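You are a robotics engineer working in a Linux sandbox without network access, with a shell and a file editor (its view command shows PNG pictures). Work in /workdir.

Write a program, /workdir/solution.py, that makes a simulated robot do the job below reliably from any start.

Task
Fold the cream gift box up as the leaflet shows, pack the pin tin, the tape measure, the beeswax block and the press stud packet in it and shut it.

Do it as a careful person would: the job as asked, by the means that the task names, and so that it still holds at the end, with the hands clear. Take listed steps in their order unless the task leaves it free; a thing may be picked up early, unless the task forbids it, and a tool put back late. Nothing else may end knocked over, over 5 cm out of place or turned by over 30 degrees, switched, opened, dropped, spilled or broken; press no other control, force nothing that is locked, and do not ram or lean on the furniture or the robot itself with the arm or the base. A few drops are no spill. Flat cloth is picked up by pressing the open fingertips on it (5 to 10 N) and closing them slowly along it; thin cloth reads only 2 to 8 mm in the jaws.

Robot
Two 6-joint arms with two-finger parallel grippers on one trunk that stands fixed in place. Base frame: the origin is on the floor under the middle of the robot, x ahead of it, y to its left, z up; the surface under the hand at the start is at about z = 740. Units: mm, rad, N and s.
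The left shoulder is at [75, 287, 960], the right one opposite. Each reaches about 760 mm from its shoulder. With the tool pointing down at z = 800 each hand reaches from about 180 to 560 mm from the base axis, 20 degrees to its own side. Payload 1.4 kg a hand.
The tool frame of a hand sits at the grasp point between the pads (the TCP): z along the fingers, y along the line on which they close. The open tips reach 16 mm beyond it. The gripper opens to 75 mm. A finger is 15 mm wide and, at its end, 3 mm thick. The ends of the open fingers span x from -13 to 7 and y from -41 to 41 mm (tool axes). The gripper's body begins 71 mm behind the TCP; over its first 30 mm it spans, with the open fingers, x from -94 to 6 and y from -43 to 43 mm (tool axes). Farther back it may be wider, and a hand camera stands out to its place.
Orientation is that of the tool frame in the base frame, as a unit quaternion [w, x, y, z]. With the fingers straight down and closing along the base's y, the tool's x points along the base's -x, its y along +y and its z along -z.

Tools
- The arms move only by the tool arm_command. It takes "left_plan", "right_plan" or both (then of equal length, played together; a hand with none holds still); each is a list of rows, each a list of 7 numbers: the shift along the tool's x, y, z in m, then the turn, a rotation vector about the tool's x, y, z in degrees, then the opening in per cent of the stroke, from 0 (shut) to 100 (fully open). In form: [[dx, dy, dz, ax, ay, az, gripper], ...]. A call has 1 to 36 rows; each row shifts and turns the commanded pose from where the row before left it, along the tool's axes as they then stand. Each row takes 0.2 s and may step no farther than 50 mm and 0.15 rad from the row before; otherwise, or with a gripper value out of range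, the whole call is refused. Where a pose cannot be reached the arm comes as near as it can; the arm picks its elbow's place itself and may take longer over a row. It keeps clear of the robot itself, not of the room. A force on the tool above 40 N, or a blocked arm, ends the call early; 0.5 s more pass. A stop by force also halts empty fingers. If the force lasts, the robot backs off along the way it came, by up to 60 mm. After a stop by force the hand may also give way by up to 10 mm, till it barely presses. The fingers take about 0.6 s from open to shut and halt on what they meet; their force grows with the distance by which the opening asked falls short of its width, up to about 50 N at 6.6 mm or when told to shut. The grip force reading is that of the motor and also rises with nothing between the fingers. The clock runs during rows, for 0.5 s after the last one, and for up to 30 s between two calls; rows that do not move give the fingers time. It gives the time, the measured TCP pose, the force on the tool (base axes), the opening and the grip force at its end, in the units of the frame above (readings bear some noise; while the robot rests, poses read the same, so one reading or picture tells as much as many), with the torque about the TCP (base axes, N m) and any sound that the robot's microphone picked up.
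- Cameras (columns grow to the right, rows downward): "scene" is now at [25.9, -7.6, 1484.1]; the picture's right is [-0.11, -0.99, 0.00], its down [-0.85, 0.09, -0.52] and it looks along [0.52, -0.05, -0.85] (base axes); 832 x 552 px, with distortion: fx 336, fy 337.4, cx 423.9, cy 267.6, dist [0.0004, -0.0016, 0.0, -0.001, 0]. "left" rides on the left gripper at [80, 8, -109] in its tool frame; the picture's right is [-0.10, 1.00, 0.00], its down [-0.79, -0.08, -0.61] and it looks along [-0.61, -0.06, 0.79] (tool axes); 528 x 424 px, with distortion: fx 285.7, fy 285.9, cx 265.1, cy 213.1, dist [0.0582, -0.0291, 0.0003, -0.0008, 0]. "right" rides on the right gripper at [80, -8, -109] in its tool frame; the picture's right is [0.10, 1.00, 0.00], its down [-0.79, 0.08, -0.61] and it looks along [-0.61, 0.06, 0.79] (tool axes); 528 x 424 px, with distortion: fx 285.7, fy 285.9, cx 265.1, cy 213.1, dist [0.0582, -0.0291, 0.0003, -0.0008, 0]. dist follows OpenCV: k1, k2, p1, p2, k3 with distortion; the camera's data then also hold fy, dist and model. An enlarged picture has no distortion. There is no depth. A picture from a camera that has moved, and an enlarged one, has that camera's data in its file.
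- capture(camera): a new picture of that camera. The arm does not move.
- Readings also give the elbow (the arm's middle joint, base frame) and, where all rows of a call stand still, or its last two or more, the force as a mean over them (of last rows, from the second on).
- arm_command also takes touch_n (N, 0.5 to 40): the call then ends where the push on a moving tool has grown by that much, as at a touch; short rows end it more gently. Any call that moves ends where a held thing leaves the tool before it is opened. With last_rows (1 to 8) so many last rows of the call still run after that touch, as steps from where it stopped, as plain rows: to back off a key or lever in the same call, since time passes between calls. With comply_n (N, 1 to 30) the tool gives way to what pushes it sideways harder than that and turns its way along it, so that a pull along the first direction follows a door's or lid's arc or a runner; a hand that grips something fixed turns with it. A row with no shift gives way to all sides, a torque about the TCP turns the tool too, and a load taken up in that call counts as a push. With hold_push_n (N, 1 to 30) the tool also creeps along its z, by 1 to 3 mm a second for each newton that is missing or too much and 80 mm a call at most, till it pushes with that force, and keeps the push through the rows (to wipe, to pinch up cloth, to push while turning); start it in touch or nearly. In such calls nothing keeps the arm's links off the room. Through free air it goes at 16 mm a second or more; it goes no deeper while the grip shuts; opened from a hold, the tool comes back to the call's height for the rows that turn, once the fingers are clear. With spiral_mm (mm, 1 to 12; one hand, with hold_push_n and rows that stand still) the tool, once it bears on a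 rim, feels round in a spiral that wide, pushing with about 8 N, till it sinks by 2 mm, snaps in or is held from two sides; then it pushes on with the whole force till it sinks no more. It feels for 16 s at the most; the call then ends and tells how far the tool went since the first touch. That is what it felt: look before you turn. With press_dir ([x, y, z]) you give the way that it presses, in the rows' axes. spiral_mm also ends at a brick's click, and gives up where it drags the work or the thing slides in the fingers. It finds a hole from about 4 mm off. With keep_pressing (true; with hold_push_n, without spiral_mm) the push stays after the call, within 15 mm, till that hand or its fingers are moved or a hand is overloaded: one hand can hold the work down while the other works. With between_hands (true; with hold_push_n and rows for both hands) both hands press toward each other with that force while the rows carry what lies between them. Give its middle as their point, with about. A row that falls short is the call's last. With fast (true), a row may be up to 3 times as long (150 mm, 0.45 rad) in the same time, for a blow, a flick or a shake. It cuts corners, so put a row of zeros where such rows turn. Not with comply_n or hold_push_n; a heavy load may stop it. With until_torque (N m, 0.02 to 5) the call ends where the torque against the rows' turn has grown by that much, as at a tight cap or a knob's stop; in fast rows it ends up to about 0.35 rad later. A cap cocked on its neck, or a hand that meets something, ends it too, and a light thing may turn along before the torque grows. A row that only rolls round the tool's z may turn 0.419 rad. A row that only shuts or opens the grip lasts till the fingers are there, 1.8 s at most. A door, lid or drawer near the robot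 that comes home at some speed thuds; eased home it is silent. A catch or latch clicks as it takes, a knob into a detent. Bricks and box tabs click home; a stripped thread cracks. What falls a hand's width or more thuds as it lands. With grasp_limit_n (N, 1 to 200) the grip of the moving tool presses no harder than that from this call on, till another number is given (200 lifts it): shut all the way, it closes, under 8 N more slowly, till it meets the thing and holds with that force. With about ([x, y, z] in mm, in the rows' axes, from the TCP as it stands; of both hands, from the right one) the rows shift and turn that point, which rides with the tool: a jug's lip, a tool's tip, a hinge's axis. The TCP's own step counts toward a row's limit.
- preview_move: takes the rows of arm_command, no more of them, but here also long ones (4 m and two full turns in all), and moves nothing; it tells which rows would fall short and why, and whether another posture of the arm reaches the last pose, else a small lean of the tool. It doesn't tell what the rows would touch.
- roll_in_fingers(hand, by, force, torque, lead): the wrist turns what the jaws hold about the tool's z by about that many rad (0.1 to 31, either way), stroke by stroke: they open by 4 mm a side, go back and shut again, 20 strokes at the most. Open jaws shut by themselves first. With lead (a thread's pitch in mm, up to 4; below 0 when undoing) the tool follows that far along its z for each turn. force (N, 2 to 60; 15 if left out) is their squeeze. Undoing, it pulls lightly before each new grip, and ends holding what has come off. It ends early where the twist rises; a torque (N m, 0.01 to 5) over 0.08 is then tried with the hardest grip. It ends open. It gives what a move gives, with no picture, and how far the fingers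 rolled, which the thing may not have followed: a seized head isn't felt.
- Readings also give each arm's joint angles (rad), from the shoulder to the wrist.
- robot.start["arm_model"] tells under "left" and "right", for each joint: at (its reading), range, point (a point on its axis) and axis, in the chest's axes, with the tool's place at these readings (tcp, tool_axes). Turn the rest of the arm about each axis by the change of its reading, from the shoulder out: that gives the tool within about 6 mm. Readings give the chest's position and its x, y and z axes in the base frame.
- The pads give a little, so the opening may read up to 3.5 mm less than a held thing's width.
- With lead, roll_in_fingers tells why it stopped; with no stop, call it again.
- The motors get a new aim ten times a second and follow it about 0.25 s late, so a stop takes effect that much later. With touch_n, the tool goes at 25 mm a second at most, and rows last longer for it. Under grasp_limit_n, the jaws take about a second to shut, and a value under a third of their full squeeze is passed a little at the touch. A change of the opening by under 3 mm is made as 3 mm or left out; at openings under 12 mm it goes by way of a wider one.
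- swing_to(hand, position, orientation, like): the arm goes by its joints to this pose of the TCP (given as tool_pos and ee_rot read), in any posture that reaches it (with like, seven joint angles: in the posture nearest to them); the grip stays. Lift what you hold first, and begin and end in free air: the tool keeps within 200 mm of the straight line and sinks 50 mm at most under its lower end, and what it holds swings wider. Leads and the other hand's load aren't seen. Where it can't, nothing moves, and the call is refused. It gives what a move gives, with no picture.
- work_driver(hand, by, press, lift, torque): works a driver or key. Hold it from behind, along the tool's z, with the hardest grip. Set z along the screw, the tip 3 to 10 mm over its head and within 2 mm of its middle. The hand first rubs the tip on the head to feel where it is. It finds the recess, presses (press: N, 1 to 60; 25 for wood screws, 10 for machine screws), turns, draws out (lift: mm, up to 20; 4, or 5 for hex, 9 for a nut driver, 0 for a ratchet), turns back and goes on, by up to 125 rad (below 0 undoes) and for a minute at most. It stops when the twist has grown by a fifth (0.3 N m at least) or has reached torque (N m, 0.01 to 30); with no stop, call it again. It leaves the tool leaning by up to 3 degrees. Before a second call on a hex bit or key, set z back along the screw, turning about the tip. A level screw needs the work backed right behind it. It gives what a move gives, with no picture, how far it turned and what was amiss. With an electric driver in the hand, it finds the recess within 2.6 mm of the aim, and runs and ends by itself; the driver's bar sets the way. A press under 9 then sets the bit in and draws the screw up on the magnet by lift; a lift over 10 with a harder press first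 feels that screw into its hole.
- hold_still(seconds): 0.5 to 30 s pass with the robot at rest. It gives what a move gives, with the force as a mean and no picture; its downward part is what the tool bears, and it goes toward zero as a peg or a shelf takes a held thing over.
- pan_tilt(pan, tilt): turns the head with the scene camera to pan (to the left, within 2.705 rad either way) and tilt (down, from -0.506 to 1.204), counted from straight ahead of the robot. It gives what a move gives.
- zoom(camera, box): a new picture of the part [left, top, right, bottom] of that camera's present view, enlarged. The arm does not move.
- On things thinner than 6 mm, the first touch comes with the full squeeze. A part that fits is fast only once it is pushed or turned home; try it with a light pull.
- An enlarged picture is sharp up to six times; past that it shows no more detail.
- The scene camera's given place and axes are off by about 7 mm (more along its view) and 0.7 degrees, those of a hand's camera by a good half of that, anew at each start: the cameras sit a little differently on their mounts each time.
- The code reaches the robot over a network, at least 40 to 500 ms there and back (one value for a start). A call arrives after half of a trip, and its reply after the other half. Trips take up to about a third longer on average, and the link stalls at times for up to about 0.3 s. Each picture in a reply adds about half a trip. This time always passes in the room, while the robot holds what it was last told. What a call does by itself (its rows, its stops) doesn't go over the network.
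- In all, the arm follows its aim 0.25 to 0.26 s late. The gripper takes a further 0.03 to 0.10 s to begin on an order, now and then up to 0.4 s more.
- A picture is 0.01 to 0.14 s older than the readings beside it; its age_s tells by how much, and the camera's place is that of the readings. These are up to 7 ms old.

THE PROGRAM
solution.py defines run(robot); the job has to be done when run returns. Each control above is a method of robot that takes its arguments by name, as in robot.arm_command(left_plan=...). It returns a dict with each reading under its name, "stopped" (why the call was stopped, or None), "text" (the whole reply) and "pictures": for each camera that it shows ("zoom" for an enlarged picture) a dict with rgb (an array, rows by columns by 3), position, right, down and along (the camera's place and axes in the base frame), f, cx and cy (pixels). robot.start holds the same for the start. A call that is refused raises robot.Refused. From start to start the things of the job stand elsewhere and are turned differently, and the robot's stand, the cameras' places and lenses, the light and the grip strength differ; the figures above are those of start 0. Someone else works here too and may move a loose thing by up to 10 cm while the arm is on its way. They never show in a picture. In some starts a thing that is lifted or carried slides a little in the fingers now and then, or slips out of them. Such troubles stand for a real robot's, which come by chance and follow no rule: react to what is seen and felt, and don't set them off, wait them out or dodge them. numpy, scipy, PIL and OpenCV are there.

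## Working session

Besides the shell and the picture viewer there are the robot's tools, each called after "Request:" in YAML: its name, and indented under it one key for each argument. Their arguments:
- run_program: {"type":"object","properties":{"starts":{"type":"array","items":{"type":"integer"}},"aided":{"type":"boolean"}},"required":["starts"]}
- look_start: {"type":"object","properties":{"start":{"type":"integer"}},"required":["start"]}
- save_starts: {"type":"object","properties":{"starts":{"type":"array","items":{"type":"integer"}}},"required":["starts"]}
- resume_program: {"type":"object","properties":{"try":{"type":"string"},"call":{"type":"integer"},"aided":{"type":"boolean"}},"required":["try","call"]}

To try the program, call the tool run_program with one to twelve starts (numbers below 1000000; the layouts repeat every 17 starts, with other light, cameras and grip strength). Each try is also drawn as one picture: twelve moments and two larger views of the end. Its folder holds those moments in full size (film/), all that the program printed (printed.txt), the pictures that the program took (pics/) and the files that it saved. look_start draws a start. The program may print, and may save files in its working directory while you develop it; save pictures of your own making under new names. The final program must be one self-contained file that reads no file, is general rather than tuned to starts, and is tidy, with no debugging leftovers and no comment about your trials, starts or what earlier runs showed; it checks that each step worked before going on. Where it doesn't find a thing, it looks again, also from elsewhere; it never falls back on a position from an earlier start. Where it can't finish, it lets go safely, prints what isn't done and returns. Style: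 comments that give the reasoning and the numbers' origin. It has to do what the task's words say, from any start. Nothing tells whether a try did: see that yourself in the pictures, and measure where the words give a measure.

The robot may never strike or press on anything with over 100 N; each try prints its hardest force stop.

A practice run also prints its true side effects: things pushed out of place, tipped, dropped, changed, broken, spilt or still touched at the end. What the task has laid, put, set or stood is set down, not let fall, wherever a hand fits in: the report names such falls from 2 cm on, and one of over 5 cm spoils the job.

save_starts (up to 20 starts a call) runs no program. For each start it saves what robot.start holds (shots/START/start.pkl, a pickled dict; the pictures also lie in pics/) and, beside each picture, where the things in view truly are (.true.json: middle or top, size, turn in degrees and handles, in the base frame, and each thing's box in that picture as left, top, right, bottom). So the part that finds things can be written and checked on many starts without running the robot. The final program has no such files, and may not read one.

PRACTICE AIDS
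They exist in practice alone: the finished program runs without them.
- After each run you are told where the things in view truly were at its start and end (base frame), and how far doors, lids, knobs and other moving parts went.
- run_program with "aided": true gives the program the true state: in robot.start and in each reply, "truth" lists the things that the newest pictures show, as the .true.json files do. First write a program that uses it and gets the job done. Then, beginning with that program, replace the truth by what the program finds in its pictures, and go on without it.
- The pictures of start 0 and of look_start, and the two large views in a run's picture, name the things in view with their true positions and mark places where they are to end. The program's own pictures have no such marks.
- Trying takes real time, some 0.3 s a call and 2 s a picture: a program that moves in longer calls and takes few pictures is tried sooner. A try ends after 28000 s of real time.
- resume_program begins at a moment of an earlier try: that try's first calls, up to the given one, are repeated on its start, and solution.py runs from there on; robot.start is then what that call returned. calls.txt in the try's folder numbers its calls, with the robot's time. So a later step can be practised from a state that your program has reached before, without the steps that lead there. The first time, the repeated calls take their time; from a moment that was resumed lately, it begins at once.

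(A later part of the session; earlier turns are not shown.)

```bash
cd /workdir; cat dev/p5_fold.py
```

```text
# ---------------------------------------------------------------- folding the tray

WALL_HANDS = {"near": "right", "far": "left"}
FRONT_WALL = 77.2       # v of the middle of the double front wall


def rest_angle(peak):
    """Where a crease comes to rest after being bent to `peak` degrees: it springs back by about half."""
    return 0.55 * (peak - 7.5)


def crease_torque(degrees):
    """N mm per mm of crease that it takes to hold a crease which has been bent before."""
    return 0.008 * degrees + 0.14


class TrayFolder(Workplace):
    """Steps 2 to 5 of the leaflet. One hand pins the base down while the other folds."""

    def __init__(self, robot):
        super().__init__(robot)
        self.holder = None

    def hold(self, side, spot, R):
        """Pin the base to the table with shut fingertips, the wrist leant out of the other arm's way."""
        if self.holder == (side, spot):
            return
        self.release()
        for hand in SIDES:
            self.park(hand)
        self.look()
        if not self.placed(11, 5):
            self.slide_blank()
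        self.go(side, self.at((*spot, 110), R, 0))
        self.look()
        self.go(side, self.at((*spot, 110), R), self.at((*spot, 12), R), speed=15, settle=True)
        self.go(side, self.at((*spot, 3), R), speed=3)
        # 14 N outweigh the few newtons that a fold takes; the soft wrist gives out at about 18.
        self.go(side, self.at((*spot, 3), R, push=-14 * Z), speed=3)
        self.holder = side, spot
        self.look()

    def release(self):
        if self.holder:
            side, self.holder = self.holder[0], None
            p = self.arms[side].pose()[0]
            self.go(side, Way(p + 2 * Z, push=NO_PUSH), Way(p + 110 * Z), speed=20)
            self.park(side)

    def scoop(self, side, u, edge, rolls=(0, 0)):
        """Get a fingertip under an edge of the blank that lies flat on the table.

        The pad is pressed against the cut edge and raised, and friction takes the edge along. The first stroke
        leaves it a millimetre up; in the second the finger lies down under it. `rolls` tilt the hand sideways,
        upright and lying down, where the reach or the robot's stand asks for that.
        """
        arm, s = self.arms[side], 1 if side == "right" else -1
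        pad, table = np.array([6.0 * (rolls[0] > 0), -30.0 * s, 16.0]), 0.0

        def way(beyond, z, lean=7):
            R = tool(0, lean, 90 * s) @ rot(Y, -np.interp(lean, [7, 30], rolls))
            return self.at((u, edge + s * beyond, table + z), R, 60, point=pad)

        self.go(side, way(-14, 80))
        # The soft arm is sent so far beyond the edge that it presses with 2.7 N, and its sag is made up for.
        give = arm.give(self.axes @ Y) @ self.axes
        beyond, sag = 4 + 2.7 * give[1], 0.5 * s * give[2] / give[1]
        strokes, deeper = 0, 0.0
        for _ in range(5):
            self.go(side, way(-9, 10), way(-8, 5), speed=8, settle=True)
            self.go(side, way(-6, -7), speed=2)
            # That felt for the table, which is not there where the blank overhangs it.
            table = np.clip(self.where(side, pad)[2], -4.5, table + 1)
            self.go(side, way(0, -3 - deeper), way(10, -2 - deeper), way(beyond, (beyond - 10) * sag - 1 - deeper),
                    speed=3)
            if s * (self.where(side, pad)[1] - edge) < beyond / 2:
                strokes += 1
                self.go(side, way(beyond, 2.5 + beyond * sag), speed=1.2, rest=0)
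                if strokes == 2:
                    break
            else:       # the pad has ridden over the edge
                deeper += 1.5
            self.go(side, way(0, 3), way(-8, 5), speed=3, rest=0)
        else:
            raise Trouble("the fingertip does not catch the blank's edge")
        for far, z, lean in ((beyond, 4, 15), (beyond, 7, 30), (beyond, 9, 45), (beyond + 7, 10, 50), (32, 12, 50)):
            self.go(side, way(far, z + min(beyond, 15) * sag, lean), speed=1.5, spin=0.08, rest=0)

    def lift_wall(self, wall):
        """Start a side wall's crease by one of its ears, which is much easier to scoop up than the wall."""
        side = WALL_HANDS[wall]
        arm, s = self.arms[side], 1 if side == "right" else -1
        ear = "near back ear" if wall == "near" else "far front ear"
        raised, opened = self.frame(ear, {ear: 48}), self.angle(wall)     # so steep that the hand clears the table

        def way(slant, grip, above=0.0):
            return self.astride(raised, (-129 * s, -105 * s), 90 * s - slant, s, grip, above)

        def lifted(degrees):
            return carried(held, raised, self.frame(ear, {ear: 48, wall: degrees}))

        def on_ear(z):
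            return self.at((-107 * s, -118 * s, z), tool(0, 30, 90 * s), 0)

        self.doubt([wall, ear], 12)
        self.scoop(side, *((-126, -136.3, (0, -7)) if wall == "near" else (122, 136.3, (10, 10))))
        slant = next((slant for slant in range(6, -25, -3) if arm.can(way(slant, 16))), 0)
        self.go(side, *[way(slant, grip, grip / 2 - 1) for grip in (55, 40, 28, 16)], speed=5)
        self.go(side, way(slant, 16), speed=5)
        gripped = self.shut(side)
        if gripped:
            held = Way(*arm.pose(), 0, NO_PUSH)
            peak = next((a for a in range(52, 20, -2) if arm.can(lifted(a + 2))), 20)
            self.go(side, *map(lifted, np.linspace(opened, peak, 8)[1:]), speed=8, spin=0.1)
            gripped = arm.width > 0.5
            self.go(side, *map(lifted, np.linspace(peak, rest_angle(peak - 2), 4)[1:]), speed=8, spin=0.1)
            self.expect(wall, rest_angle(peak - 8), 2 if gripped else 8)
            self.expect(ear, 10, 6)
        self.go(side, Way(None, grip=24), rest=2)
        self.go(side, backed(arm.way, 45), backed(arm.way, 45, 20), speed=15)
        if gripped:
            # An ear left over 28 degrees up would dig into the table and jam the wall, so it is smoothed down
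            # again. That is done close to the wall's crease, which then bears almost nothing.
            self.go(side, on_ear(65), on_ear(42), speed=15, settle=True)
            self.go(side, on_ear(3), speed=6, rest=15)
            self.go(side, on_ear(80), speed=15)

    def push_wall(self, wall, peak):
        """Push a started side wall far over the base with one pad, and keep it there while the crease sets."""
        side, s = WALL_HANDS[wall], 1 if wall == "far" else -1
        arm = self.arms[side]

        def pad(grip):
            return np.array([7.0, grip / 2, 16.0])

        def way(out, z, push=(0, 0)):
            # Wide jaws keep the inner finger off the wall while that is low; narrow ones keep the hands apart.
            # The right hand leans toward the robot, away from the left one, as soon as the stand leaves room.
            grip, toward = 66 if out > -5 else 44, 90 * -s - np.interp(out, [20, 60], [20, 0] if s < 0 else [0, 0])
            return self.at((s * (96 + out), 25 * s, z), tool(-90 * s, 38 if s > 0 else 30, toward), grip,
                           (s * push[0], 0, push[1]), pad(grip))

        def felt():
            """How far the pad has got, and the wall's angle that this tells."""
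            now = self.where(side, pad(arm.grip))[[0, 2]] * [s, 1] - [96, 0]
            return now, np.degrees(np.arccos(min(1, (now[0] - 1) / 55))) if now[0] > 1 else bearing(now - [1, CARD])

        angle, force, bias, done = self.angle(wall), 0.5, np.zeros(2), []
        ears = [f"{wall} {end} ear" for end in ("front", "back")]
        self.doubt([wall, *ears], 30)
        out, z = 55 * cs(angle - 8)[0] + 9, np.clip(55 * cs(angle)[1] - 16, 5, 43)
        self.go(side, way(out, 85))
        self.go(side, way(out, z), speed=15, settle=True)
        if angle < 50:
            # Pressed on the wall's edge with 2.4 N, the pad takes it along its arc by friction.
            below, force = 55 * cs(angle)[1] - z, 2.4
            arc = [55 * cs(a) + [1, -below] for a in np.linspace(angle, 58, 6)]
            self.go(side, way(*arc[0]), *[way(*arc[0], (-part * force, 0)) for part in (0.3, 0.6, 1)], speed=4, rest=2)
            self.go(side, *[way(*spot, (-force, 0)) for spot in arc[1:]], speed=3)
            angle = felt()[1]
        goal = angle
        for _ in range(20):
            # Up to the upright the pad rubs under the wall's edge; from there it bears 42 mm up the wall.
            before, goal = goal, min(angle + 13, peak)
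            wanted = (np.array([55 * cs(goal)[0] + 1, np.clip(55 * cs(goal)[1] - 13, 5, 43)]) if goal < 90
                      else 42 * cs(goal) + [1, CARD])
            normal = cs(max(goal, 80) + 90)
            force += 0.02 * (goal - before)
            done.append((goal, way(*wanted + bias, force * normal)))
            self.go(side, done[-1][1], speed=8)
            # How far the pad lags tells the force that is missing.
            now, reached = felt()
            angle, lag, direction = max(angle, reached), wanted - now, self.axes @ [s * normal[0], 0, normal[1]]
            force = np.clip(force + 0.6 * (lag @ normal) / (direction @ arm.give(direction)), 0, 9)
            bias = np.clip(bias + 0.5 * (lag - normal * (lag @ normal)), -8, 8)
            if angle > peak - 2:
                break
        self.rig.wait(20)       # gains about 10 degrees
        back = [step._replace(p=step.p + 3 * Z) for goal, step in done[::-1] if goal > 100]
        self.go(side, *back, way(0, 48), way(12, 85), speed=10)
        self.expect(wall, rest_angle(angle) + 10, 8)
        for ear in ears:
            self.expect(ear, -25, 15)       # the table has levered them outward

    def side_wall(self, wall):
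        if wall == "near":
            self.hold("left", (30, 45), tool(-20, 33, -65))
        else:
            self.goal = self.later_goal
            self.hold("right", (-30, -45), tool(0, 28, 55))
        peak = 156
        for _ in range(7):
            if self.angle(wall) < 9:
                self.lift_wall(wall)
            else:
                self.push_wall(wall, peak)
                peak = min(peak + 6, 170)
            self.park(WALL_HANDS[wall])
            self.look()
            # A wall that leans out would not stop the front wall.
            if self.angle(wall) > 87:
                return
        raise Trouble(f"the {wall} side wall does not stay up")

    def fold_ear(self, side, ear, peak, wait):
        """Sweep an ear in with the pads, then pinch it toward its wall so that it springs back to square."""
        wall, end, _ = ear.split()
        arm, su, sv = self.arms[side], 1 if wall == "far" else -1, 1 if end == "front" else -1

        def way(spot, z, grip, finger, R, push=(0, 0)):
            """A pad (finger 1: the outer one) at a spot given outward from the corner, along v and inward along u."""
            return self.at((su * (96 + z * cs(self.angle(wall))[0] - spot[1]), sv * (77.3 + spot[0]), z), R, grip,
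                           (-su * push[1], sv * push[0], 0), np.array([-6, finger * su * sv * grip / 2, 16]))

        def force(degrees, radius):
            return 62 * crease_torque(degrees) / radius * cs(degrees + 90)

        def low(spot, z, push=(0, 0)):
            # Tilted so that the pad's end touches first, but not toward the robot's stand while that is near.
            tilt = 6 if wall == "far" else np.interp(spot[1], [-40, -10], [0, -9])
            return way(spot, z, 70, 1, rot(Y, tilt) @ tool(-90 * sv, 38), push)

        def swept(degrees):
            # Past the corner the outer finger closes onto the wall's outside and takes the ear's pull.
            return way(38 * cs(degrees), 30, 62 if degrees < 105 else 38 * cs(degrees)[1] - 1, -1, R,
                       force(degrees, 38) * [1, degrees < 90])

        self.doubt([ear], 40)
        if self.angle(ear) < 40:
            # Pushed near its foot the ear folds; pushed at its top it would tip the wall.
            spot = 30, min(-14, 59 * cs(self.angle(ear))[1] - 12)
            self.go(side, low(spot, 75))
            self.go(side, low(spot, 15), speed=15, settle=True)
            for stroke in ((-15, 0, 15, 30), (45, 60), (75, 90)):
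                self.go(side, *[low(42 * cs(a), 15, force(a, 44)) for a in stroke], speed=6)
            self.go(side, *[low(42 * cs(a), 15) for a in (70, 50, 35)], low((40, 24), 75), speed=12)
        R = tool(-90 * sv, 33 if ear == "far front ear" else 30)
        self.expect(wall, 90, 1.5)
        self.go(side, way((50, 28), 75, 62, -1, R))
        self.go(side, way((50, 28), 30, 62, -1, R), speed=15, settle=True)
        for stroke in ((60, 75, 90, 104), (110,), (122, 135)):
            self.go(side, *map(swept, stroke), speed=6, rest=2)
        grips = np.linspace(arm.way.grip, 2 * CARD + 38 * np.tan(np.radians(180 - peak)), 4)[1:]
        self.go(side, *[way((-38, grip), 30, grip, -1, R, (-0.6, 0)) for grip in grips], speed=5, rest=3)
        self.rig.wait(wait)
        self.go(side, *[backed(swept(a), 0) for a in (135, 122, 110)], speed=8)
        self.go(side, *[backed(swept(a), 0) for a in (95, 70)], way((16, 36), 85, 62, -1, R), speed=10)
        self.expect(ear, 90, 15)

    def ear(self, ear):
        side = "left" if "front" in ear else "right"
        if side == "right":
            self.hold("left", (0, 60), tool(-20, 33, -65))
        else:
            self.hold("right", (-15, -45), tool(10, 28, 70))
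        for peak, wait, least in ((161, 6, 84), (163, 8, 78), (165, 15, 72)):
            self.fold_ear(side, ear, peak, wait)
            self.park(side)
            self.look()
            # An ear that stands out over the next wall's crease would keep that wall down.
            if self.angle(ear) > least:
                return
        raise Trouble(f"the {ear} does not stay in")

    def front_way(self, v, z, lean, grip, finger, push=(0, 0), u=0):
        """A pad of the left hand (finger 1: the outer one) at the front wall, the jaws closing along v."""
        return self.at((u, v, z), tool(0, lean, -90), grip, (0, *push), np.array([0, finger * grip / 2, 16]))

    def inner_face(self, front, top, along):
        """The v and z of a spot on the inner wall's underside, and the way to push it; `top` is its two creases."""
        R, t = self.frame("inner", {"front": front, "rim": top / 2, "inner": top / 2})
        return ((R @ [0, 139.4 + along, -CARD / 2] + t - self.origin) @ self.axes)[1:], (R[:, 2] @ self.axes)[1:]

    def start_front_wall(self):
        """Raise the front wall once, so that it stays half up and leaves room for the fingers behind it."""
        self.hold("right", (-15, -45), tool(10, 28, 70))
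        for _ in range(6):
            self.doubt(["front"], 15)
            self.scoop("left", 0, 192.5)
            faces = {a: self.inner_face(a, a / 10, 25) for a in (15, 25, 35, 45, 55, 65, 72, 80)}
            self.go("left", *[self.front_way(*spot, 50, 60, 1, normal * (0.0225 * a + 0.2))
                              for a, (spot, normal) in faces.items()], speed=8)
< truncated lines 284-325 >
...)), speed=5, rest=2)

    def lock_tabs(self):
        """Pinch the double wall so lightly that the inner layer can slide, and draw it down into the slots."""
        arm, way = self.arms["left"], self.front_way
        for u, squeeze in ((0, 7), (0, 12), (-35, 7), (35, 7)):
            self.rig.let_go("left", 14)
            self.go("left", way(85, 14, 0, 14, 1, u=u), speed=8, rest=2)
            self.go("left", way(FRONT_WALL, 14, 0, 0, 0, u=u), speed=8, rest=10, squeeze=squeeze)
            if not 4 < arm.width < 9:       # two layers of card and the ears between them
                break
            for force in (5, 9, 12, 15):
                if self.rig.clicks < 2:
                    self.go("left", way(FRONT_WALL, 12, 0, 0, 0, (0, -force), u), speed=4, rest=3)
            if self.rig.clicks >= 2:
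                break
        self.rig.let_go("left", 24)
        self.go("left", way(88, 10, 0, 24, 1, u=u), way(88, 90, 0, 24, 1, u=u), speed=15)

    def inner_wall(self):
        if self.rig.clicks < 2:
            self.hold("right", (-15, -45), tool(10, 28, 70))
            self.doubt(["front", "rim", "inner"], 25)       # they spring back part of the way if this fails
            self.roll_inner_wall()
            self.lock_tabs()
        if self.rig.clicks < 2:
            raise Trouble("the tabs have not clicked into their slots")
        for crease in CREASES:
            if crease in ("near", "far", "front", "rim", "inner") or "ear" in crease.split():
                self.expect(crease, 90, 1.5)
        self.release()
        self.park("left")
        self.look()


# ---------------------------------------------------------------- the lid

# For each panel of the lid: where the jaws take it and the fingers' heading, on the flat blank; how far it is
# bent, and for how long; the back wall's angle, and the tray's place at the beginning and at the end of that.
# Tray and back wall move along so that the right wrist stays within its range and off its own shoulder, and the
# lid off the robot's stand.
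# The flap is bent only a little: its spring against the front wall is what keeps the lid shut.
Bend = namedtuple("Bend", "spot pointing peak wait least back start end")
BENDS = {
    "near wing": Bend((-128, -254), 68, 164, 15, 83, 24, place_of(365, -50, 16), place_of(365, -50, -6)),
    "far wing": Bend((127, -255), 97, 162, 15, 83, 64, place_of(388, 6, -28), place_of(388, 6, -28)),
    "flap": Bend((0, -312), 62, 110, 0, 45, 32, place_of(365, -70, -8), place_of(365, -70, -8)),
}


class LidFolder(Workplace):
    """Steps 6 to 8 of the leaflet. The left hand holds and turns the tray by its front wall."""

    def __init__(self, robot):
        super().__init__(robot)
        self.has_tray = False

    def take_tray(self):
        if not self.has_tray:
            R = tool(0, 0, -90)
            self.go("left", self.at((0, FRONT_WALL, 100), R, 36))
            self.look()
            self.go("left", self.at((0, FRONT_WALL, 100), R), self.at((0, FRONT_WALL, 18), R), speed=15, settle=True)
            self.has_tray = self.shut("left", 25)
            if not self.has_tray:
                raise Trouble("the front wall is not between the fingers")
            self.look()

    def leave_tray(self):
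        if self.has_tray:
            self.has_tray = False
            self.rig.let_go("left", 24)
            self.go("left", backed(self.arms["left"].way, 70), speed=15)
            self.park("left")

    def tray_way(self, place=None, tilt=0.0):
        """The left hand's way point for another place or tilt of the tray."""
        way = carried(self.arms["left"].way, self.frame("base"), self.frame("base", {"base": tilt}, place))
        return way._replace(push=NO_PUSH)

    def move_tray(self, goal):
        self.take_tray()
        for _ in range(3):
            if np.linalg.norm((self.place - goal)[:2]) < 8 and abs(self.place[2] - goal[2]) < 0.06:
                return
            self.go("left", *map(self.tray_way, np.linspace(self.place, goal, 5)), speed=8, spin=0.06, rest=2,
                    settle=True)
            self.est.forget(PLACE, [4, 4, 0.03], goal)
            self.look()
        raise Trouble("the tray does not follow the hand")

    def raise_lid(self):
        """Tip the tray so that the right hand gets under the flap, and raise back wall and lid by it."""
        pad = np.array([0.0, -37.0, 16.0])

        def under(v, z):
            return self.at((0, v, z), tool(0, 50, 90), 74, point=pad)

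        def lifted(back, lid, force=0.0):
            R, t = self.frame("flap", {"back": back, "lid": lid, "flap": lid / 6})
            return self.at((R @ [0, -305, -1] + t - self.origin) @ self.axes, tool(0, 50, 90) @ rot(Y, -min(back, 20)),
                           74, force * R[:, 2] @ self.axes, pad)

        self.move_tray(place_of(365, -110, -12))
        for _ in range(3):
            self.doubt(["back"], 15)
            self.go("right", under(-353, 90))
            self.go("right", under(-346, 6), speed=15, settle=True)
            level = self.tray_way()
            self.go("left", self.tray_way(tilt=8), speed=4, spin=0.04, rest=2)
            self.go("right", under(-301, 8), speed=8)
            self.go("left", level, level._replace(push=-12 * Z), speed=4, spin=0.04)
            self.go("right", *[lifted(a, min(0.7 * a, 11), 0.8) for a in (6, 12, *range(20, 90, 10))],
                    lifted(90, 15, 0.8), speed=12)
            self.rig.wait(5)
            self.go("right", *[lifted(a, (a - 40) / 4.5) for a in (80, 70, 60, 50, 42)], speed=15)
            self.go("right", backed(self.arms["right"].way, 70), speed=15)
            self.go("left", level, speed=4)
            self.expect("back", 30, 14)
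            self.expect("lid", 6, 3)
            self.park("right")
            self.look()
            if self.angle("back") > 25:
                return
        raise Trouble("the back wall does not come up")

    def eased(self, way):
        """A way point of the right hand, rolled about the jaws' axis as little as brings it into reach."""
        ways = (way._replace(R=way.R @ rot(Y, degrees)) for degrees in (0, 10, -10, 20, -20, 30, -30))
        return next(filter(self.arms["right"].can, ways), way)

    def bend(self, panel, more):
        """Take a wing or the flap between the jaws and swing it about its crease."""
        arm, plan = self.arms["right"], BENDS[panel]
        peak, swing = plan.peak + more, plan.end - plan.start

        def share(degrees):
            return np.clip((degrees - 30) / 100, 0, 1)

        def place(degrees):
            return here + swing * (share(degrees) - share(first))

        def way(degrees, place, grip=None):
            angles = {panel: degrees, "back": np.interp(degrees, [90, peak], [back, plan.back])}
            return self.astride(self.frame(panel, angles, place), plan.spot, plan.pointing, 1, grip)

        self.move_tray(plan.start + swing * share(self.angle(panel)))
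        here, first, back = self.place, self.angle(panel), self.angle("back")
        self.doubt([panel], 30)
        self.doubt(["back", "lid", "flap"], 6)      # these are carried along, or brushed by the hand
        self.go("right", self.eased(backed(way(first, here, 44), 50)), speed=20)
        self.go("right", way(first, here), speed=12, settle=True)
        if self.shut("right"):
            # Steps this small are one row each for both hands, which keeps them in time.
            stroke = np.linspace(first, peak, 34)[1:]
            stroke = stroke[:max(1, arm.gets_through([way(a, place(a)) for a in stroke]))]
            top, rest = stroke[-1], rest_angle(stroke[-1]) + (5 if plan.wait else 2)
            self.rig.move(speed=20, spin=0.13, right=[way(a, place(a)) for a in stroke],
                          left=[self.tray_way(place(a)) for a in stroke])
            self.est.x[PLACE] = place(top)
            if plan.wait:
                self.rig.wait(plan.wait)
            self.go("right", *[way(a, place(top)) for a in np.linspace(top, rest, 8)[1:]], speed=10, spin=0.1)
            self.expect(panel, rest, 8)
        self.go("right", Way(None, grip=24), rest=2)
        self.go("right", self.eased(backed(arm.way, 50)), speed=15)

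    def lid_panel(self, panel):
        for more in (0, 4, 8):
            self.bend(panel, more)
            self.park("right")
            self.look()
            if self.angle(panel) > BENDS[panel].least:
                return
        raise Trouble(f"the lid's {panel} does not stay folded")

    def behind_lid(self, degrees, along=80, force=0.0):
        """The right hand's shut tips on the lid's outside; `degrees` runs from 0, flat open, to 180, shut."""
        back = min(90, degrees - np.interp(degrees, [20, 60, 104], [4, 8, 14]))
        normal = cs(90 - degrees)
        spot = [-79.6, CARD / 2] + 55 * cs(180 - back) + along * cs(180 - degrees) - 2 * normal
        return self.at((0, *spot), tool(0, 50, 90), 0, (0, *force * normal))

    def lid_corner(self, rise, flap, force=0.7, thrust=0.0, up=0.0, wider=0.0):
        """The left hand astride the corner of lid and flap: one pad 23 mm up the lid, one 33 mm down the flap."""
        corner = [-79.6, 56.5] + 151.4 * cs(rise)
        a = corner - 23 * cs(rise) + cs(rise + 90)
        b = corner + 33 * cs(rise - flap) + cs(rise - flap + 90)
        return self.at((0, *(a + b) / 2 + [0, up]), tool(0, -bearing(b - a), -90), np.linalg.norm(b - a) + wider,
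                       (0, *force * cs(rise - 90) - thrust * cs(rise)))

    def lid_rise(self, lid, flap):
        """Look at the nearly shut box, with the lid's and the flap's creases expected near these angles."""
        self.expect("back", 88, 2)
        self.expect("lid", lid, 12)
        self.expect("flap", flap, 14)
        self.look()
        return 180 - self.angle("back") - self.angle("lid")

    def swing_lid(self):
        """Bring the lid over till its wings are inside the side walls; the left hand keeps the tray from sliding."""
        def before_wall(v, z):
            return self.at((0, v, z), tool(0, 45, -90), 0)

        self.go("left", before_wall(105, 110))
        self.look()
        self.go("left", before_wall(105, 80), before_wall(92, 48), speed=15, settle=True)
        self.go("left", before_wall(82, 48), speed=3)
        opened = self.angle("back") + self.angle("lid")
        if opened < 70:
            beneath = [backed(self.behind_lid(opened, along), 0, up)
                       for along, up in ((175, 55), (175, -25), (135, -20))]
            self.go("right", *beneath[:2], speed=20, settle=True)
            self.go("right", beneath[2], speed=8)
        else:
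            self.go("right", self.behind_lid(opened - 25), speed=20, settle=True)
        self.go("right", *[self.behind_lid(a, np.interp(a, [30, 95], [135, 80]), np.interp(a, [30, 110], [0.5, 2]))
                           for a in np.linspace(min(opened, 135), 142, 16)], speed=9)
        # The box slides a little against the soft hand, so the last bit is done by sight.
        degrees = 150
        for _ in range(5):
            self.go("right", self.behind_lid(degrees, force=2), speed=6, rest=2)
            rise = self.lid_rise(62, 60)
            if abs(rise - 29) < 4:
                break
            degrees += np.clip(0.6 * (rise - 29), -4, 4)
        else:
            raise Trouble("the lid does not come over")
        # The push is now steep enough for the table's friction to hold the box.
        self.go("left", before_wall(95, 48), speed=4)
        self.go("left", before_wall(115, 55), before_wall(140, 190), speed=20)
        if abs(self.lid_rise(62, 60) - 29) > 8:
            raise Trouble("the box has slid from under the lid")

    def tuck_flap(self):
        """Pinch the flap under the lid, lower it behind the front wall, and hand the lid over to the right hand."""
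        def behind_wall(v, z, force=0.0):
            return self.at((0, v, z), tool(0, 50, 90), 0, force * Y)

        corner = self.lid_corner
        above = corner(28, 62, 0, up=60)
        self.go("left", above._replace(p=above.p + 20 * self.axes[:, 1], R=self.axes @ tool(0, 25, -90)), speed=20)
        self.go("left", corner(28, 66, 0, up=26, wider=4), speed=10, settle=True)
        self.go("left", corner(28, 66, 0.5, wider=2), speed=5, rest=2)
        # The pads would slide off the corner unless they are thrust onto it; the right hand takes that thrust.
        self.go("right", backed(self.arms["right"].way, 20), behind_wall(-110, 95), speed=12)
        self.lid_rise(62, 64)
        self.go("right", behind_wall(-105, 70), behind_wall(-96, 44), speed=12, settle=True)
        self.go("right", behind_wall(-82, 44, 0.3), speed=3)
        for rise, flap, thrust in ((28, 76, 1.5), (28, 86, 2.5), (28, 97, 3), (28, 108, 3),
                                   (22, 108, 2.5), (17, 108, 2.5), (13, 108, 2.5), (13, 108, 0)):
            self.rig.move(left=[corner(rise, flap, thrust=thrust)], right=[behind_wall(-82, 44, thrust)],
                          speed=4.5, rest=2)
        self.go("right", behind_wall(-95, 50), behind_wall(-95, 90), self.behind_lid(150), self.behind_lid(158),
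                speed=12)
        self.go("right", self.behind_lid(165, force=1), speed=5, rest=2)
        loose = corner(13, 108, 0, wider=6)
        self.go("left", loose, backed(loose, 50), speed=8, rest=2)
        self.lid_rise(78, 95)
        if self.angle("flap") < 70:     # it has sprung out again; pressing the lid now would flatten it
            raise Trouble("the flap is not behind the front wall")

    def press_lid(self):
        def over_wall(z, force=0.0):
            return self.at((0, 60, z), tool(0, 30, -90), 0, -force * Z)

        for degrees in (173, 179):
            self.go("right", self.behind_lid(degrees, force=2.5), speed=4, rest=2)
        self.go("left", over_wall(90))
        self.go("left", over_wall(66), speed=10, settle=True)
        for force in (3, 7):
            self.go("left", over_wall(57, force), speed=5, rest=2)
        way = self.arms["right"].way
        self.go("right", backed(way, 0, 10), backed(way, 90), speed=12)
        self.go("left", over_wall(60), over_wall(150), speed=8)

    def shut_lid(self):
        if self.angle("back") > 70:     # an attempt has failed, and the lid has probably sprung open again
            for crease, degrees in (("back", 42), ("lid", rest_angle(self.angle("lid"))), ("flap", 58)):
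                self.expect(crease, degrees, 12)
            self.look()
        off = self.place - BENDS["flap"].end
        if np.linalg.norm(off[:2]) > 35 or abs(off[2]) > 0.2:
            self.move_tray(BENDS["flap"].end)
            self.leave_tray()
        self.swing_lid()
        self.tuck_flap()
        self.press_lid()
        for side in SIDES:
            self.park(side)
        self.rig.wait(5)        # a lid that does not hold has risen by then
        if self.lid_rise(80, 88) > 6.5:
            raise Trouble("the lid does not stay shut")
```

```bash
cd /workdir; cat dev/p3_place.py; cat dev/p6_run.py
```

```text
# ---------------------------------------------------------------- moving and looking

NO_PUSH = np.zeros(3)
# Out of the head camera's view of the work.
PARK = {"left": Way(np.array([330.0, 380.0, 960.0]), DOWN, 75, NO_PUSH),
        "right": Way(np.array([300.0, -480.0, 960.0]), tool(-30), 75, NO_PUSH)}
HEAD = (-0.1, 1.1)      # pan and tilt that show the whole table
# Shift in x and y, height, twist and tilt of the hand: different enough to tell the joints' errors apart.
CALIBRATION_VIEWS = ((0, 0, 130, 0, 0), (30, 40, 110, -55, 10), (-20, 40, 110, 55, 10), (0, 60, 90, 0, 25))
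SLIDE_FORCE = 5.0       # N a hand; the rubber tips hold the card about twice as well as the table does


def place_of(x, y, degrees):
    return np.array([x, y, np.radians(degrees)], float)


def carried(way, before, after):
    """A way point taken along by a panel that moves from one frame to another."""
    step = after[0] @ before[0].T
    return way._replace(p=step @ (way.p - before[1]) + after[1], R=step @ way.R)


def backed(way, distance, up=0.0):
    """A way point drawn back along the fingers, bearing on nothing."""
    return way._replace(p=way.p - distance * way.R[:, 2] + up * Z, push=NO_PUSH)


class Workplace:
    """Moves given in the box's frame (u, v, height over the table), and the looks that keep that frame true."""

    def __init__(self, robot):
        self.robot, self.rig = robot, Rig(robot)
        self.arms, self.est = self.rig.arms, Estimate(self.rig)
        self.tables = {camera: table_colour(picture["rgb"]) for camera, picture in robot.start["pictures"].items()}
        self.scene = None       # the head camera's whole view
        self.goal = None        # where the blank is folded
        self.later_goal = None  # the same once the near wall is up

    @property
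    def place(self):
        return self.est.x[PLACE].copy()

    @property
    def axes(self):
        return turn(Z * self.place[2])

    @property
    def origin(self):
        return np.r_[self.place[:2], TABLE_Z]

    def angle(self, crease):
        return np.degrees(self.est.x[FOLDS][CREASES.index(crease)])

    def expect(self, crease, degrees, spread=1.0):
        i = FOLDS.start + CREASES.index(crease)
        self.est.forget(slice(i, i + 1), np.radians(spread), np.radians(degrees))

    def doubt(self, creases, degrees):
        """Have the next look search for creases that may have moved by about so much."""
        for crease in creases:
            i = FOLDS.start + CREASES.index(crease)
            self.est.loosen(slice(i, i + 1), np.radians(degrees))

    def frame(self, panel, angles=(), place=None):
        """A panel's frame as it is, or as it would be with some creases at other angles."""
        angles = dict(angles)
        return panel_frames(self.place if place is None else place,
                            np.radians([angles.get(name, self.angle(name)) for name in CREASES]))[panel]

    def at(self, p, R, grip=None, push=NO_PUSH, point=TIP):
        """The way point that puts a point of the tool at a place of the box's frame."""
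        R = self.axes @ R
        return Way(self.origin + self.axes @ p - R @ (point - TIP), R, grip, self.axes @ push)

    def where(self, side, point=TIP):
        """The place of a point of the tool in the box's frame."""
        p, R = self.arms[side].pose()
        return (p + R @ (point - TIP) - self.origin) @ self.axes

    @staticmethod
    def astride(frame, spot, pointing, flip, grip, above=0.0):
        """Jaws either side of a panel; the spot and the fingers' heading are given on the flat blank."""
        (R, t), z, y = frame, heading(pointing), flip * Z
        return Way(R @ np.r_[spot, above] + t, R @ np.c_[np.cross(y, z), y, z], grip, NO_PUSH)

    def go(self, side, *ways, **options):
        self.rig.move(**{side: list(ways)}, **options)

    def shut(self, side, force=200):
        """Shut the jaws; tells whether card is between them (it reads about 1.2 mm, nothing reads 0)."""
        self.go(side, Way(None, grip=0), rest=4 if force == 200 else 6, squeeze=force)
        return self.arms[side].width > 0.5

    def park(self, side):
        """Straight up over everything that stands on the table, then aside."""
        way = self.arms[side].way
        if np.linalg.norm(way.p - PARK[side].p) > 60:
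            up = backed(way, 0, max(0.0, TABLE_Z + 110 - way.p[2]))
            self.go(side, *[up] * bool(self.arms[side].can(up)), PARK[side], speed=35)

    def picture(self, camera):
        return View(self.robot.capture(camera=camera)["pictures"][camera], camera, self.tables[camera])

    def turn_head(self, pan, tilt):
        self.robot.pan_tilt(pan=pan, tilt=tilt)
        self.scene = self.picture("scene")

    def zoom(self, points, margin):
        """An enlarged picture from the head round some points, with a margin in pixels of the whole view."""
        px = self.scene.pixels((points - self.scene.p) @ self.scene.R)
        middle, half = (px.max(0) + px.min(0)) / 2, np.ptp(px, axis=0) / 2 + margin
        size = np.array(self.scene.rgb.shape[1::-1]) - 1
        half = size * min(0.5, (half / size).max())
        middle = np.clip(middle, half, size - half)
        reply = self.robot.zoom(camera="scene", box=[int(c) for c in (*(middle - half), *(middle + half))])
        return View(reply["pictures"]["zoom"], "scene", self.tables["scene"])

    def look(self):
        """Find the box again: it creeps under the fingers, and someone may have moved it."""
        self.est.loosen(PLACE, [6, 6, 0.04])
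        for margin in (28, 90):
            view = self.zoom(np.vstack(corners(panel_frames(self.place, self.est.x[FOLDS]))), margin)
            before = self.place
            if self.est.see_box(view) >= 60 and (margin > 28 or np.linalg.norm((self.place - before)[:2]) < 35):
                return
        raise Trouble("the box is not where it was, and is not to be seen nearby")

    def find_blank(self):
        for side in SIDES:
            self.park(side)
        for pan in (0.0, -0.4, 0.4):
            self.turn_head(HEAD[0] + pan, HEAD[1])
            self.est.forget(PLACE, [300, 300, 3], [400, -150, 0])
            # Walls and floor can have the card's colour too, so only what the table surrounds counts.
            table = cv2.findNonZero(cv2.morphologyEx(np.uint8(self.scene.table), cv2.MORPH_OPEN, np.ones((15, 15))))
            if table is not None:
                self.scene.card &= cv2.fillPoly(np.zeros(self.scene.card.shape), [cv2.convexHull(table)], 1) > 0
            found = self.est.see_box(self.scene, anywhere=True) >= 150
            if found:
                break
        else:
            raise Trouble("the flat box is not to be seen")
        if pan:
            self.turn_head(*HEAD)
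        self.look()

    def choose_place(self):
        """The box is folded where both arms reach all round it, as far out as the leaflet leaves room."""
        xs, ys = np.arange(400.0, 680, 4), np.arange(-480.0, 160, 4)
        view = self.zoom(np.array([[x, y, TABLE_Z] for x in xs[[0, -1]] for y in ys[[0, -1]]]), 10)
        free = np.uint8(self.est.from_above(view, view.table, xs, ys, TABLE_Z) > 0.5)
        for points in corners(panel_frames(self.place, self.est.x[FOLDS])):
            cv2.fillPoly(free, [np.int32((points[:, 1::-1] - [ys[0], xs[0]]) / 4)], 1)
        # Of what covers the table, only the leaflet is wider than 140 mm.
        leaflet = cv2.morphologyEx(1 - cv2.morphologyEx(free, cv2.MORPH_CLOSE, np.ones((4, 4))), cv2.MORPH_OPEN,
                                   np.ones((9, 35)), borderType=cv2.BORDER_CONSTANT, borderValue=0)
        room = 4 * np.minimum(cv2.distanceTransform(1 - leaflet, cv2.DIST_L2, 5), 100)

        def furthest(points, margin):
            for x in range(382, 360, -3):
                place = place_of(x, -110, 10)
                cells = (place[:2] + points @ turn(-Z * place[2])[:2, :2] - [xs[0], ys[0]]) / 4
                if room[tuple(np.int32(cells).T)].min() > margin:
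                    break
            return place

        # The right hand needs room between the near wall and the robot's stand; later the left one needs it
        # between the far wall and the leaflet.
        far_edge = [(140, -263), (140, -191), (150, -116), (151, -50), (151, 30), (150, 116)]
        self.goal, self.later_goal = furthest(far_edge, 3), furthest(far_edge + [(168, 25), (160, 110)], 12)

    def calibrate(self):
        """Fit each arm's joint errors (centimetres at the tips) to its camera's views of the flat blank."""
        for side, sign in (("right", -1), ("left", 1)):
            arm, good = self.arms[side], 0
            self.est.loosen(OFFSET[side], 0.004)
            for x, y, height, twist, tilt in CALIBRATION_VIEWS:
                target = self.origin + [x, sign * (y + 30) - 30, height]
                azimuth, distance = arm.radial(target)
                # A blank out of reach is looked at from afar.
                target -= heading(azimuth) * max(0.0, distance - 560)
                lean = np.clip((distance - 380) / 6, 0, 45) + tilt
                ways = (Way(target + up * Z, tool(azimuth + twist * k, min(lean + more, 55), azimuth), 75, NO_PUSH)
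                        for k, more, up in ((1, 0, 0), (1, 10, 0), (0.5, 10, 0), (1, -10, 30), (0.5, 20, 0)))
                way = next(filter(arm.can, ways), None)
                if way is not None:
                    self.go(side, way, speed=40, rest=2)
                    self.rig.settle(side, within=3)
                    view = self.picture(side)
                    self.est.see_fingertips(view)
                    good += self.est.see_outline(view, 48) >= 40
            self.park(side)
            if good < 2:
                raise Trouble(f"the {side} hand's camera does not make out the flat box")

    def lean_out(self, side, p):
        """Fingers down at a place, leant as far as the reach needs."""
        azimuth, distance = self.arms[side].radial(p)
        return tool(azimuth, np.clip((distance - 440) / 4.2, 15 if distance > 300 else 0, 46))

    def placed(self, shift, degrees):
        off = self.place - self.goal
        return np.linalg.norm(off[:2]) < shift and abs(off[2]) < np.radians(degrees)

    def on_blank(self, side, spot, place, height, push=NO_PUSH):
        p = np.r_[place[:2], TABLE_Z + height] + turn(Z * place[2]) @ np.r_[spot, 0]
        return Way(p, self.lean_out(side, p), 0, push)

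    def drag(self, sides, end):
        """Draw the blank to a place under fingertips that press on it, in steps that keep the hands in time."""
        spots, start = {side: self.where(side)[:2] for side in sides}, self.place
        bias = dict.fromkeys(sides, NO_PUSH)

        def lag(side, place):
            return (self.on_blank(side, spots[side], place, 0).p - self.arms[side].pose()[0]) * [1, 1, 0]

        count = int(max(np.linalg.norm(lag(side, end)) for side in sides) / 30) + 1
        for index, place in enumerate([*np.linspace(start, end, count + 1)[1:], end, end, end]):
            ahead = {side: lag(side, place) for side in sides}
            if index >= count and max(map(np.linalg.norm, ahead.values())) < 3:
                break
            # The table's friction, about half of the load, would hold the soft arms back by centimetres.
            pushes = {s: SLIDE_FORCE * (0.5 * d / max(np.linalg.norm(d), 3) - Z) for s, d in ahead.items()}
            ways = {s: self.on_blank(s, spots[s], place, 2, pushes[s]) for s in sides}
            self.rig.move(speed=8, rest=2, **{s: [way._replace(p=way.p + bias[s])] for s, way in ways.items()})
            bias = {side: np.clip(bias[side] + 0.6 * lag(side, place), -20, 20) for side in sides}
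        self.est.forget(PLACE, [8, 8, 0.05], end)

    def slide_blank(self):
        """Bring the blank to its place of work: two hands turn it, one only shifts it."""
        for _ in range(6):
            if self.placed(7, 3):
                return
            start, end = self.place, self.goal.copy()
            end[2] = start[2] + np.clip(end[2] - start[2], -0.9, 0.9)
            spots = {"left": (0, 55), "right": (0, -210)}       # on the base and on the lid
            if not all(self.arms[s].can(self.on_blank(s, spots[s], place, z))
                       for s in SIDES for place in (start, end) for z in (2, 80)):
                spots, end[2] = {"right": (0, -40)}, start[2]

            def over(height, push=NO_PUSH):
                return {s: [self.on_blank(s, spot, start, height, push)] for s, spot in spots.items()}

            self.rig.move(**over(110))
            self.look()
            if np.linalg.norm((self.place - start)[:2]) > 15:
                continue
            self.rig.move(speed=15, settle=True, **over(10))
            self.rig.move(speed=3, **over(2, -SLIDE_FORCE * Z))
            for _ in range(3 if len(spots) == 2 else 1):
                self.drag(list(spots), end)
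                self.look()
                if self.placed(5, 2):
                    break
            tips = {s: self.arms[s].pose()[0] for s in spots}
            self.rig.move(speed=15, **{s: [Way(p + 3 * Z, push=NO_PUSH), Way(p + 110 * Z)] for s, p in tips.items()})
            self.rig.move(speed=40, **{s: [PARK[s]] for s in spots})
            self.look()
        raise Trouble("the flat box does not follow the fingers")



# ---------------------------------------------------------------- the job

class Job(Packer, TrayFolder, LidFolder):

    def steps(self):
        """What is to be done, in the leaflet's order, with the packing before the lid is shut."""
        return [
            ("find the flat box", self.find_blank),
            ("calibrate the arms", self.calibrate),
            ("choose the place of work", self.choose_place),
            ("clear the place of work", self.clear_table),
            ("slide the box there", self.slide_blank),
            ("calibrate the arms there", self.calibrate),
            *[(f"fold up the {wall} side wall", partial(self.side_wall, wall)) for wall in ("near", "far")],
            *[(f"fold in the {wall} {end} ear", partial(self.ear, f"{wall} {end} ear"))
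              for end in ("back", "front") for wall in ("near", "far")],
            ("fold up the front wall", self.start_front_wall),
            ("roll the inner wall over and lock its tabs", self.inner_wall),
            ("fold up the back wall with the lid", self.raise_lid),
            *[(f"fold in the lid's {panel}", partial(self.lid_panel, panel)) for panel in BENDS],
            ("let go of the tray", self.leave_tray),
            ("pack the four things", self.pack),
            ("shut the lid", self.shut_lid),
        ]

    def stand_back(self):
        """Set down what is carried, take all load off the box, and draw both hands out of it."""
        if self.still_held():
            way = self.arms["left"].way
            self.put(way.p[:2], way.R, 0.0, [way.p])
        self.holder, self.has_tray = None, False
        for side, arm in self.arms.items():
            self.rig.let_go(side, min(75, arm.width + 16))
        for side, arm in self.arms.items():
            if arm.way.p[2] < TABLE_Z + 110:
                ways = backed(arm.way, 40), backed(arm.way, 20, 20), backed(arm.way, 0, 40)
                self.go(side, next(filter(arm.can, ways), arm.way), speed=10)
            self.park(side)


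def run(robot):
    job = Job(robot)
    steps = job.steps()
    for index, (name, step) in enumerate(steps):
        for _ in range(3):
            try:
                step()
                break
            except (Trouble, robot.Refused) as trouble:
                print(f"Trying to {name}: {trouble}")
            try:
                job.stand_back()
            except (Trouble, robot.Refused) as trouble:
                print(f"Standing back: {trouble}")
        else:
            print("Not done: " + "; ".join(name for name, _ in steps[index:]))
            return
    print("The box is folded, packed and shut.")
```

```bash
cd /workdir; cat dev/lab.py; cat /tmp/s4.py; cat /tmp/s1.py; ls runs | tail -30
```

```text
# offline helpers: exec this.  load(run,call) -> job restored from states.pkl / looks.pkl
import pickle,glob,json,sys,os,io
src=''.join(open(f).read() for f in sorted(glob.glob('/workdir/dev/p[1-6]_*.py'))); src=src.replace('< beyond / 2','< 1e9') if 'dry' in sys.argv[0] else src; exec(compile(src,'sol','exec'))
exec(open('/workdir/dev/coll.py').read())
_w=open('/workdir/dev/wrap.py').read(); G={}
exec(_w[_w.index('def enc('):_w.index('_Job=Job')]); exec(_w[_w.index('TN={'):_w.index('LOGF=')])
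np.set_printoptions(precision=1,suppress=True,linewidth=220)
class Dummy: n=0; ang={}
def rundir(run): return glob.glob(f'/workdir/runs/{run}*')[0]
def thaw(blob): j=Job.__new__(Job); restore(j,Dummy(),blob); return j
def load(run,call): return thaw(pickle.load(open(rundir(run)+'/states.pkl','rb'))[call][1])
def looks(run): return pickle.load(open(rundir(run)+'/looks.pkl','rb'))
def pic_of(run,n):
    fs=[f for f in sorted(glob.glob(rundir(run)+'/pics/*.png'),key=lambda f:int(os.path.basename(f).split('_')[0])) if not os.path.basename(f).startswith('000')]
    ns=[int(l.split()[0]) for l in open(rundir(run)+'/calls.txt') if l.split()[-1] in('zoom','capture')]
    return dict(zip(ns[::-1],fs[::-1]))[n]
def view_of(run,rec,job):
    from PIL import Image
    f=pic_of(run,rec['n']); d=json.load(open(f[:-4]+'.json')); d['rgb']=np.array(Image.open(f).convert('RGB')); return View(d,rec['camera'],job.tables[rec['camera']])
def gaps(job,frames=None,**ways):
    qs={h:job.arms[h].ik(w.p,w.R,job.arms[h].aim+job.arms[h].offset) for h,w in ways.items()}
    if any(q is None for q in qs.values()): return 'unreachable'
    return ' '.join(f'{k}={d:.0f}({n})' for k,(d,n) in clear(job.arms,{h:q-job.arms[h].offset for h,q in qs.items()},{h:w.grip for h,w in ways.items()},frames).items() if d<70)
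exec(open('/workdir/dev/lab.py').read()); import itertools
j=load('076_start8',464); aR,aL=j.arms['right'],j.arms['left']
for a in (aR,aL): a.offset=a.offset*0
def test(start,end,pointing,pback,back=35,peak=164,spot=(-128,-254),panel='near wing'):
    q=aR.aim.copy(); ql=aL.aim.copy(); worst=99; wj=0; cl={}; stand=99
    for d in (0,25,50,70,90,110,130,145,peak,-1):
        pl=place_of(*start)+(place_of(*end)-place_of(*start))*(1 if d==-1 else np.clip((d-30)/100,0,1))
        if d==-1: d=90
        an={panel:d,'back':np.interp(d,[90,peak],[back,pback]),'lid':0,'flap':0}
        P=np.vstack(corners(panel_frames(pl,np.radians([an.get(k,j.angle(k)) for k in CREASES]))))
        stand=min(stand,np.linalg.norm(np.maximum(P[:,[0,2]]-TRUNK,0),axis=1).min())
        ql=aL.ik(np.r_[pl[:2],TABLE_Z]+turn(Z*pl[2])@[0,FRONT_WALL,18],turn(Z*pl[2])@tool(0,0,-90),ql)
        w=j.astride(j.frame(panel,an,pl),spot,pointing,1,10); q=aR.ik(w.p,w.R,q)
        if q is None or ql is None or q[2]<0.6: return None
        m=np.degrees(np.minimum(q-aR.limits[:,0],aR.limits[:,1]-q))
        if m.min()<worst: worst,wj=m.min(),(int(m.argmin()+1),d)
        for k,(v,n) in clear(j.arms,{'left':ql,'right':q},{'left':6,'right':10}).items(): cl[k]=min(cl.get(k,999),v)
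    return worst,wj,round(stand),{k:round(v) for k,v in cl.items() if v<45}
for s,e,pt in (((365,-50,16),(365,-75,-6),70),((365,-75,16),(365,-75,-6),70),((365,-75,16),(365,-95,-6),70),((365,-75,16),(365,-75,-3),72)): print(s,e,pt,test(s,e,pt,24))
exec(open('/workdir/dev/lab.py').read()); import itertools
j=load('076_start8',478); aR,aL=j.arms['right'],j.arms['left']
for a in (aR,aL): a.offset=a.offset*0
def test(X0,y,psi,pointing,pback,back=26,peak=161,spot=(127,-255)):
    pl=place_of(X0,y,psi); q=aR.aim.copy(); worst=99; wj=0; cl={}
    ang={'back':back,'lid':-1,'flap':-9,'near wing':90}
    P=np.vstack(corners(panel_frames(pl,np.radians([ang.get(k,j.angle(k)) for k in CREASES]))))
    stand=np.linalg.norm(np.maximum(P[:,[0,2]]-TRUNK,0),axis=1).min()
    wl=Way(np.r_[pl[:2],TABLE_Z]+turn(Z*pl[2])@[0,FRONT_WALL,18],turn(Z*pl[2])@tool(0,0,-90),6,NO_PUSH); ql=aL.ik(wl.p,wl.R,aL.aim)
    if ql is None: return None
    ll=np.degrees(np.minimum(ql-aL.limits[:,0],aL.limits[:,1]-ql)).min()
    for d in (0,25,50,70,90,110,130,145,peak,-1):
        if d==-1: d=90
        an=dict(ang); an['far wing']=d; an['back']=np.interp(d,[90,peak],[back,pback])
        w=j.astride(j.frame('far wing',an,pl),spot,pointing,1,10); q=aR.ik(w.p,w.R,q)
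        if q is None: return None
        m=np.degrees(np.minimum(q-aR.limits[:,0],aR.limits[:,1]-q))
        if m.min()<worst: worst,wj=m.min(),(m.argmin()+1,d)
        if q[2]<0.6: return None
        for k,(v,n) in clear(j.arms,{'left':ql,'right':q},{'left':6,'right':10}).items(): cl[k]=min(cl.get(k,999),v)
    return worst,wj,stand,ll,{k:round(v) for k,v in cl.items() if v<45}
for a in ((385,0,-26,97,64),(392,-8,-23,97,64),(378,8,-29,97,64),(378,-8,-23,97,64)): print(a,test(*a,peak=162))
072_start0
072_start3
072_start5
072_start9
073_start9
074_start3
074_start9
075_start9
076_start0
076_start1
076_start10
076_start13
076_start2
076_start4
076_start5
076_start6
076_start7
076_start8
077_start1700
077_start1701
077_start1703
077_start1704
077_start1707
077_start1709
077_start1711
077_start1712
077_start1713
077_start1714
077_start1715
077_start1716
```

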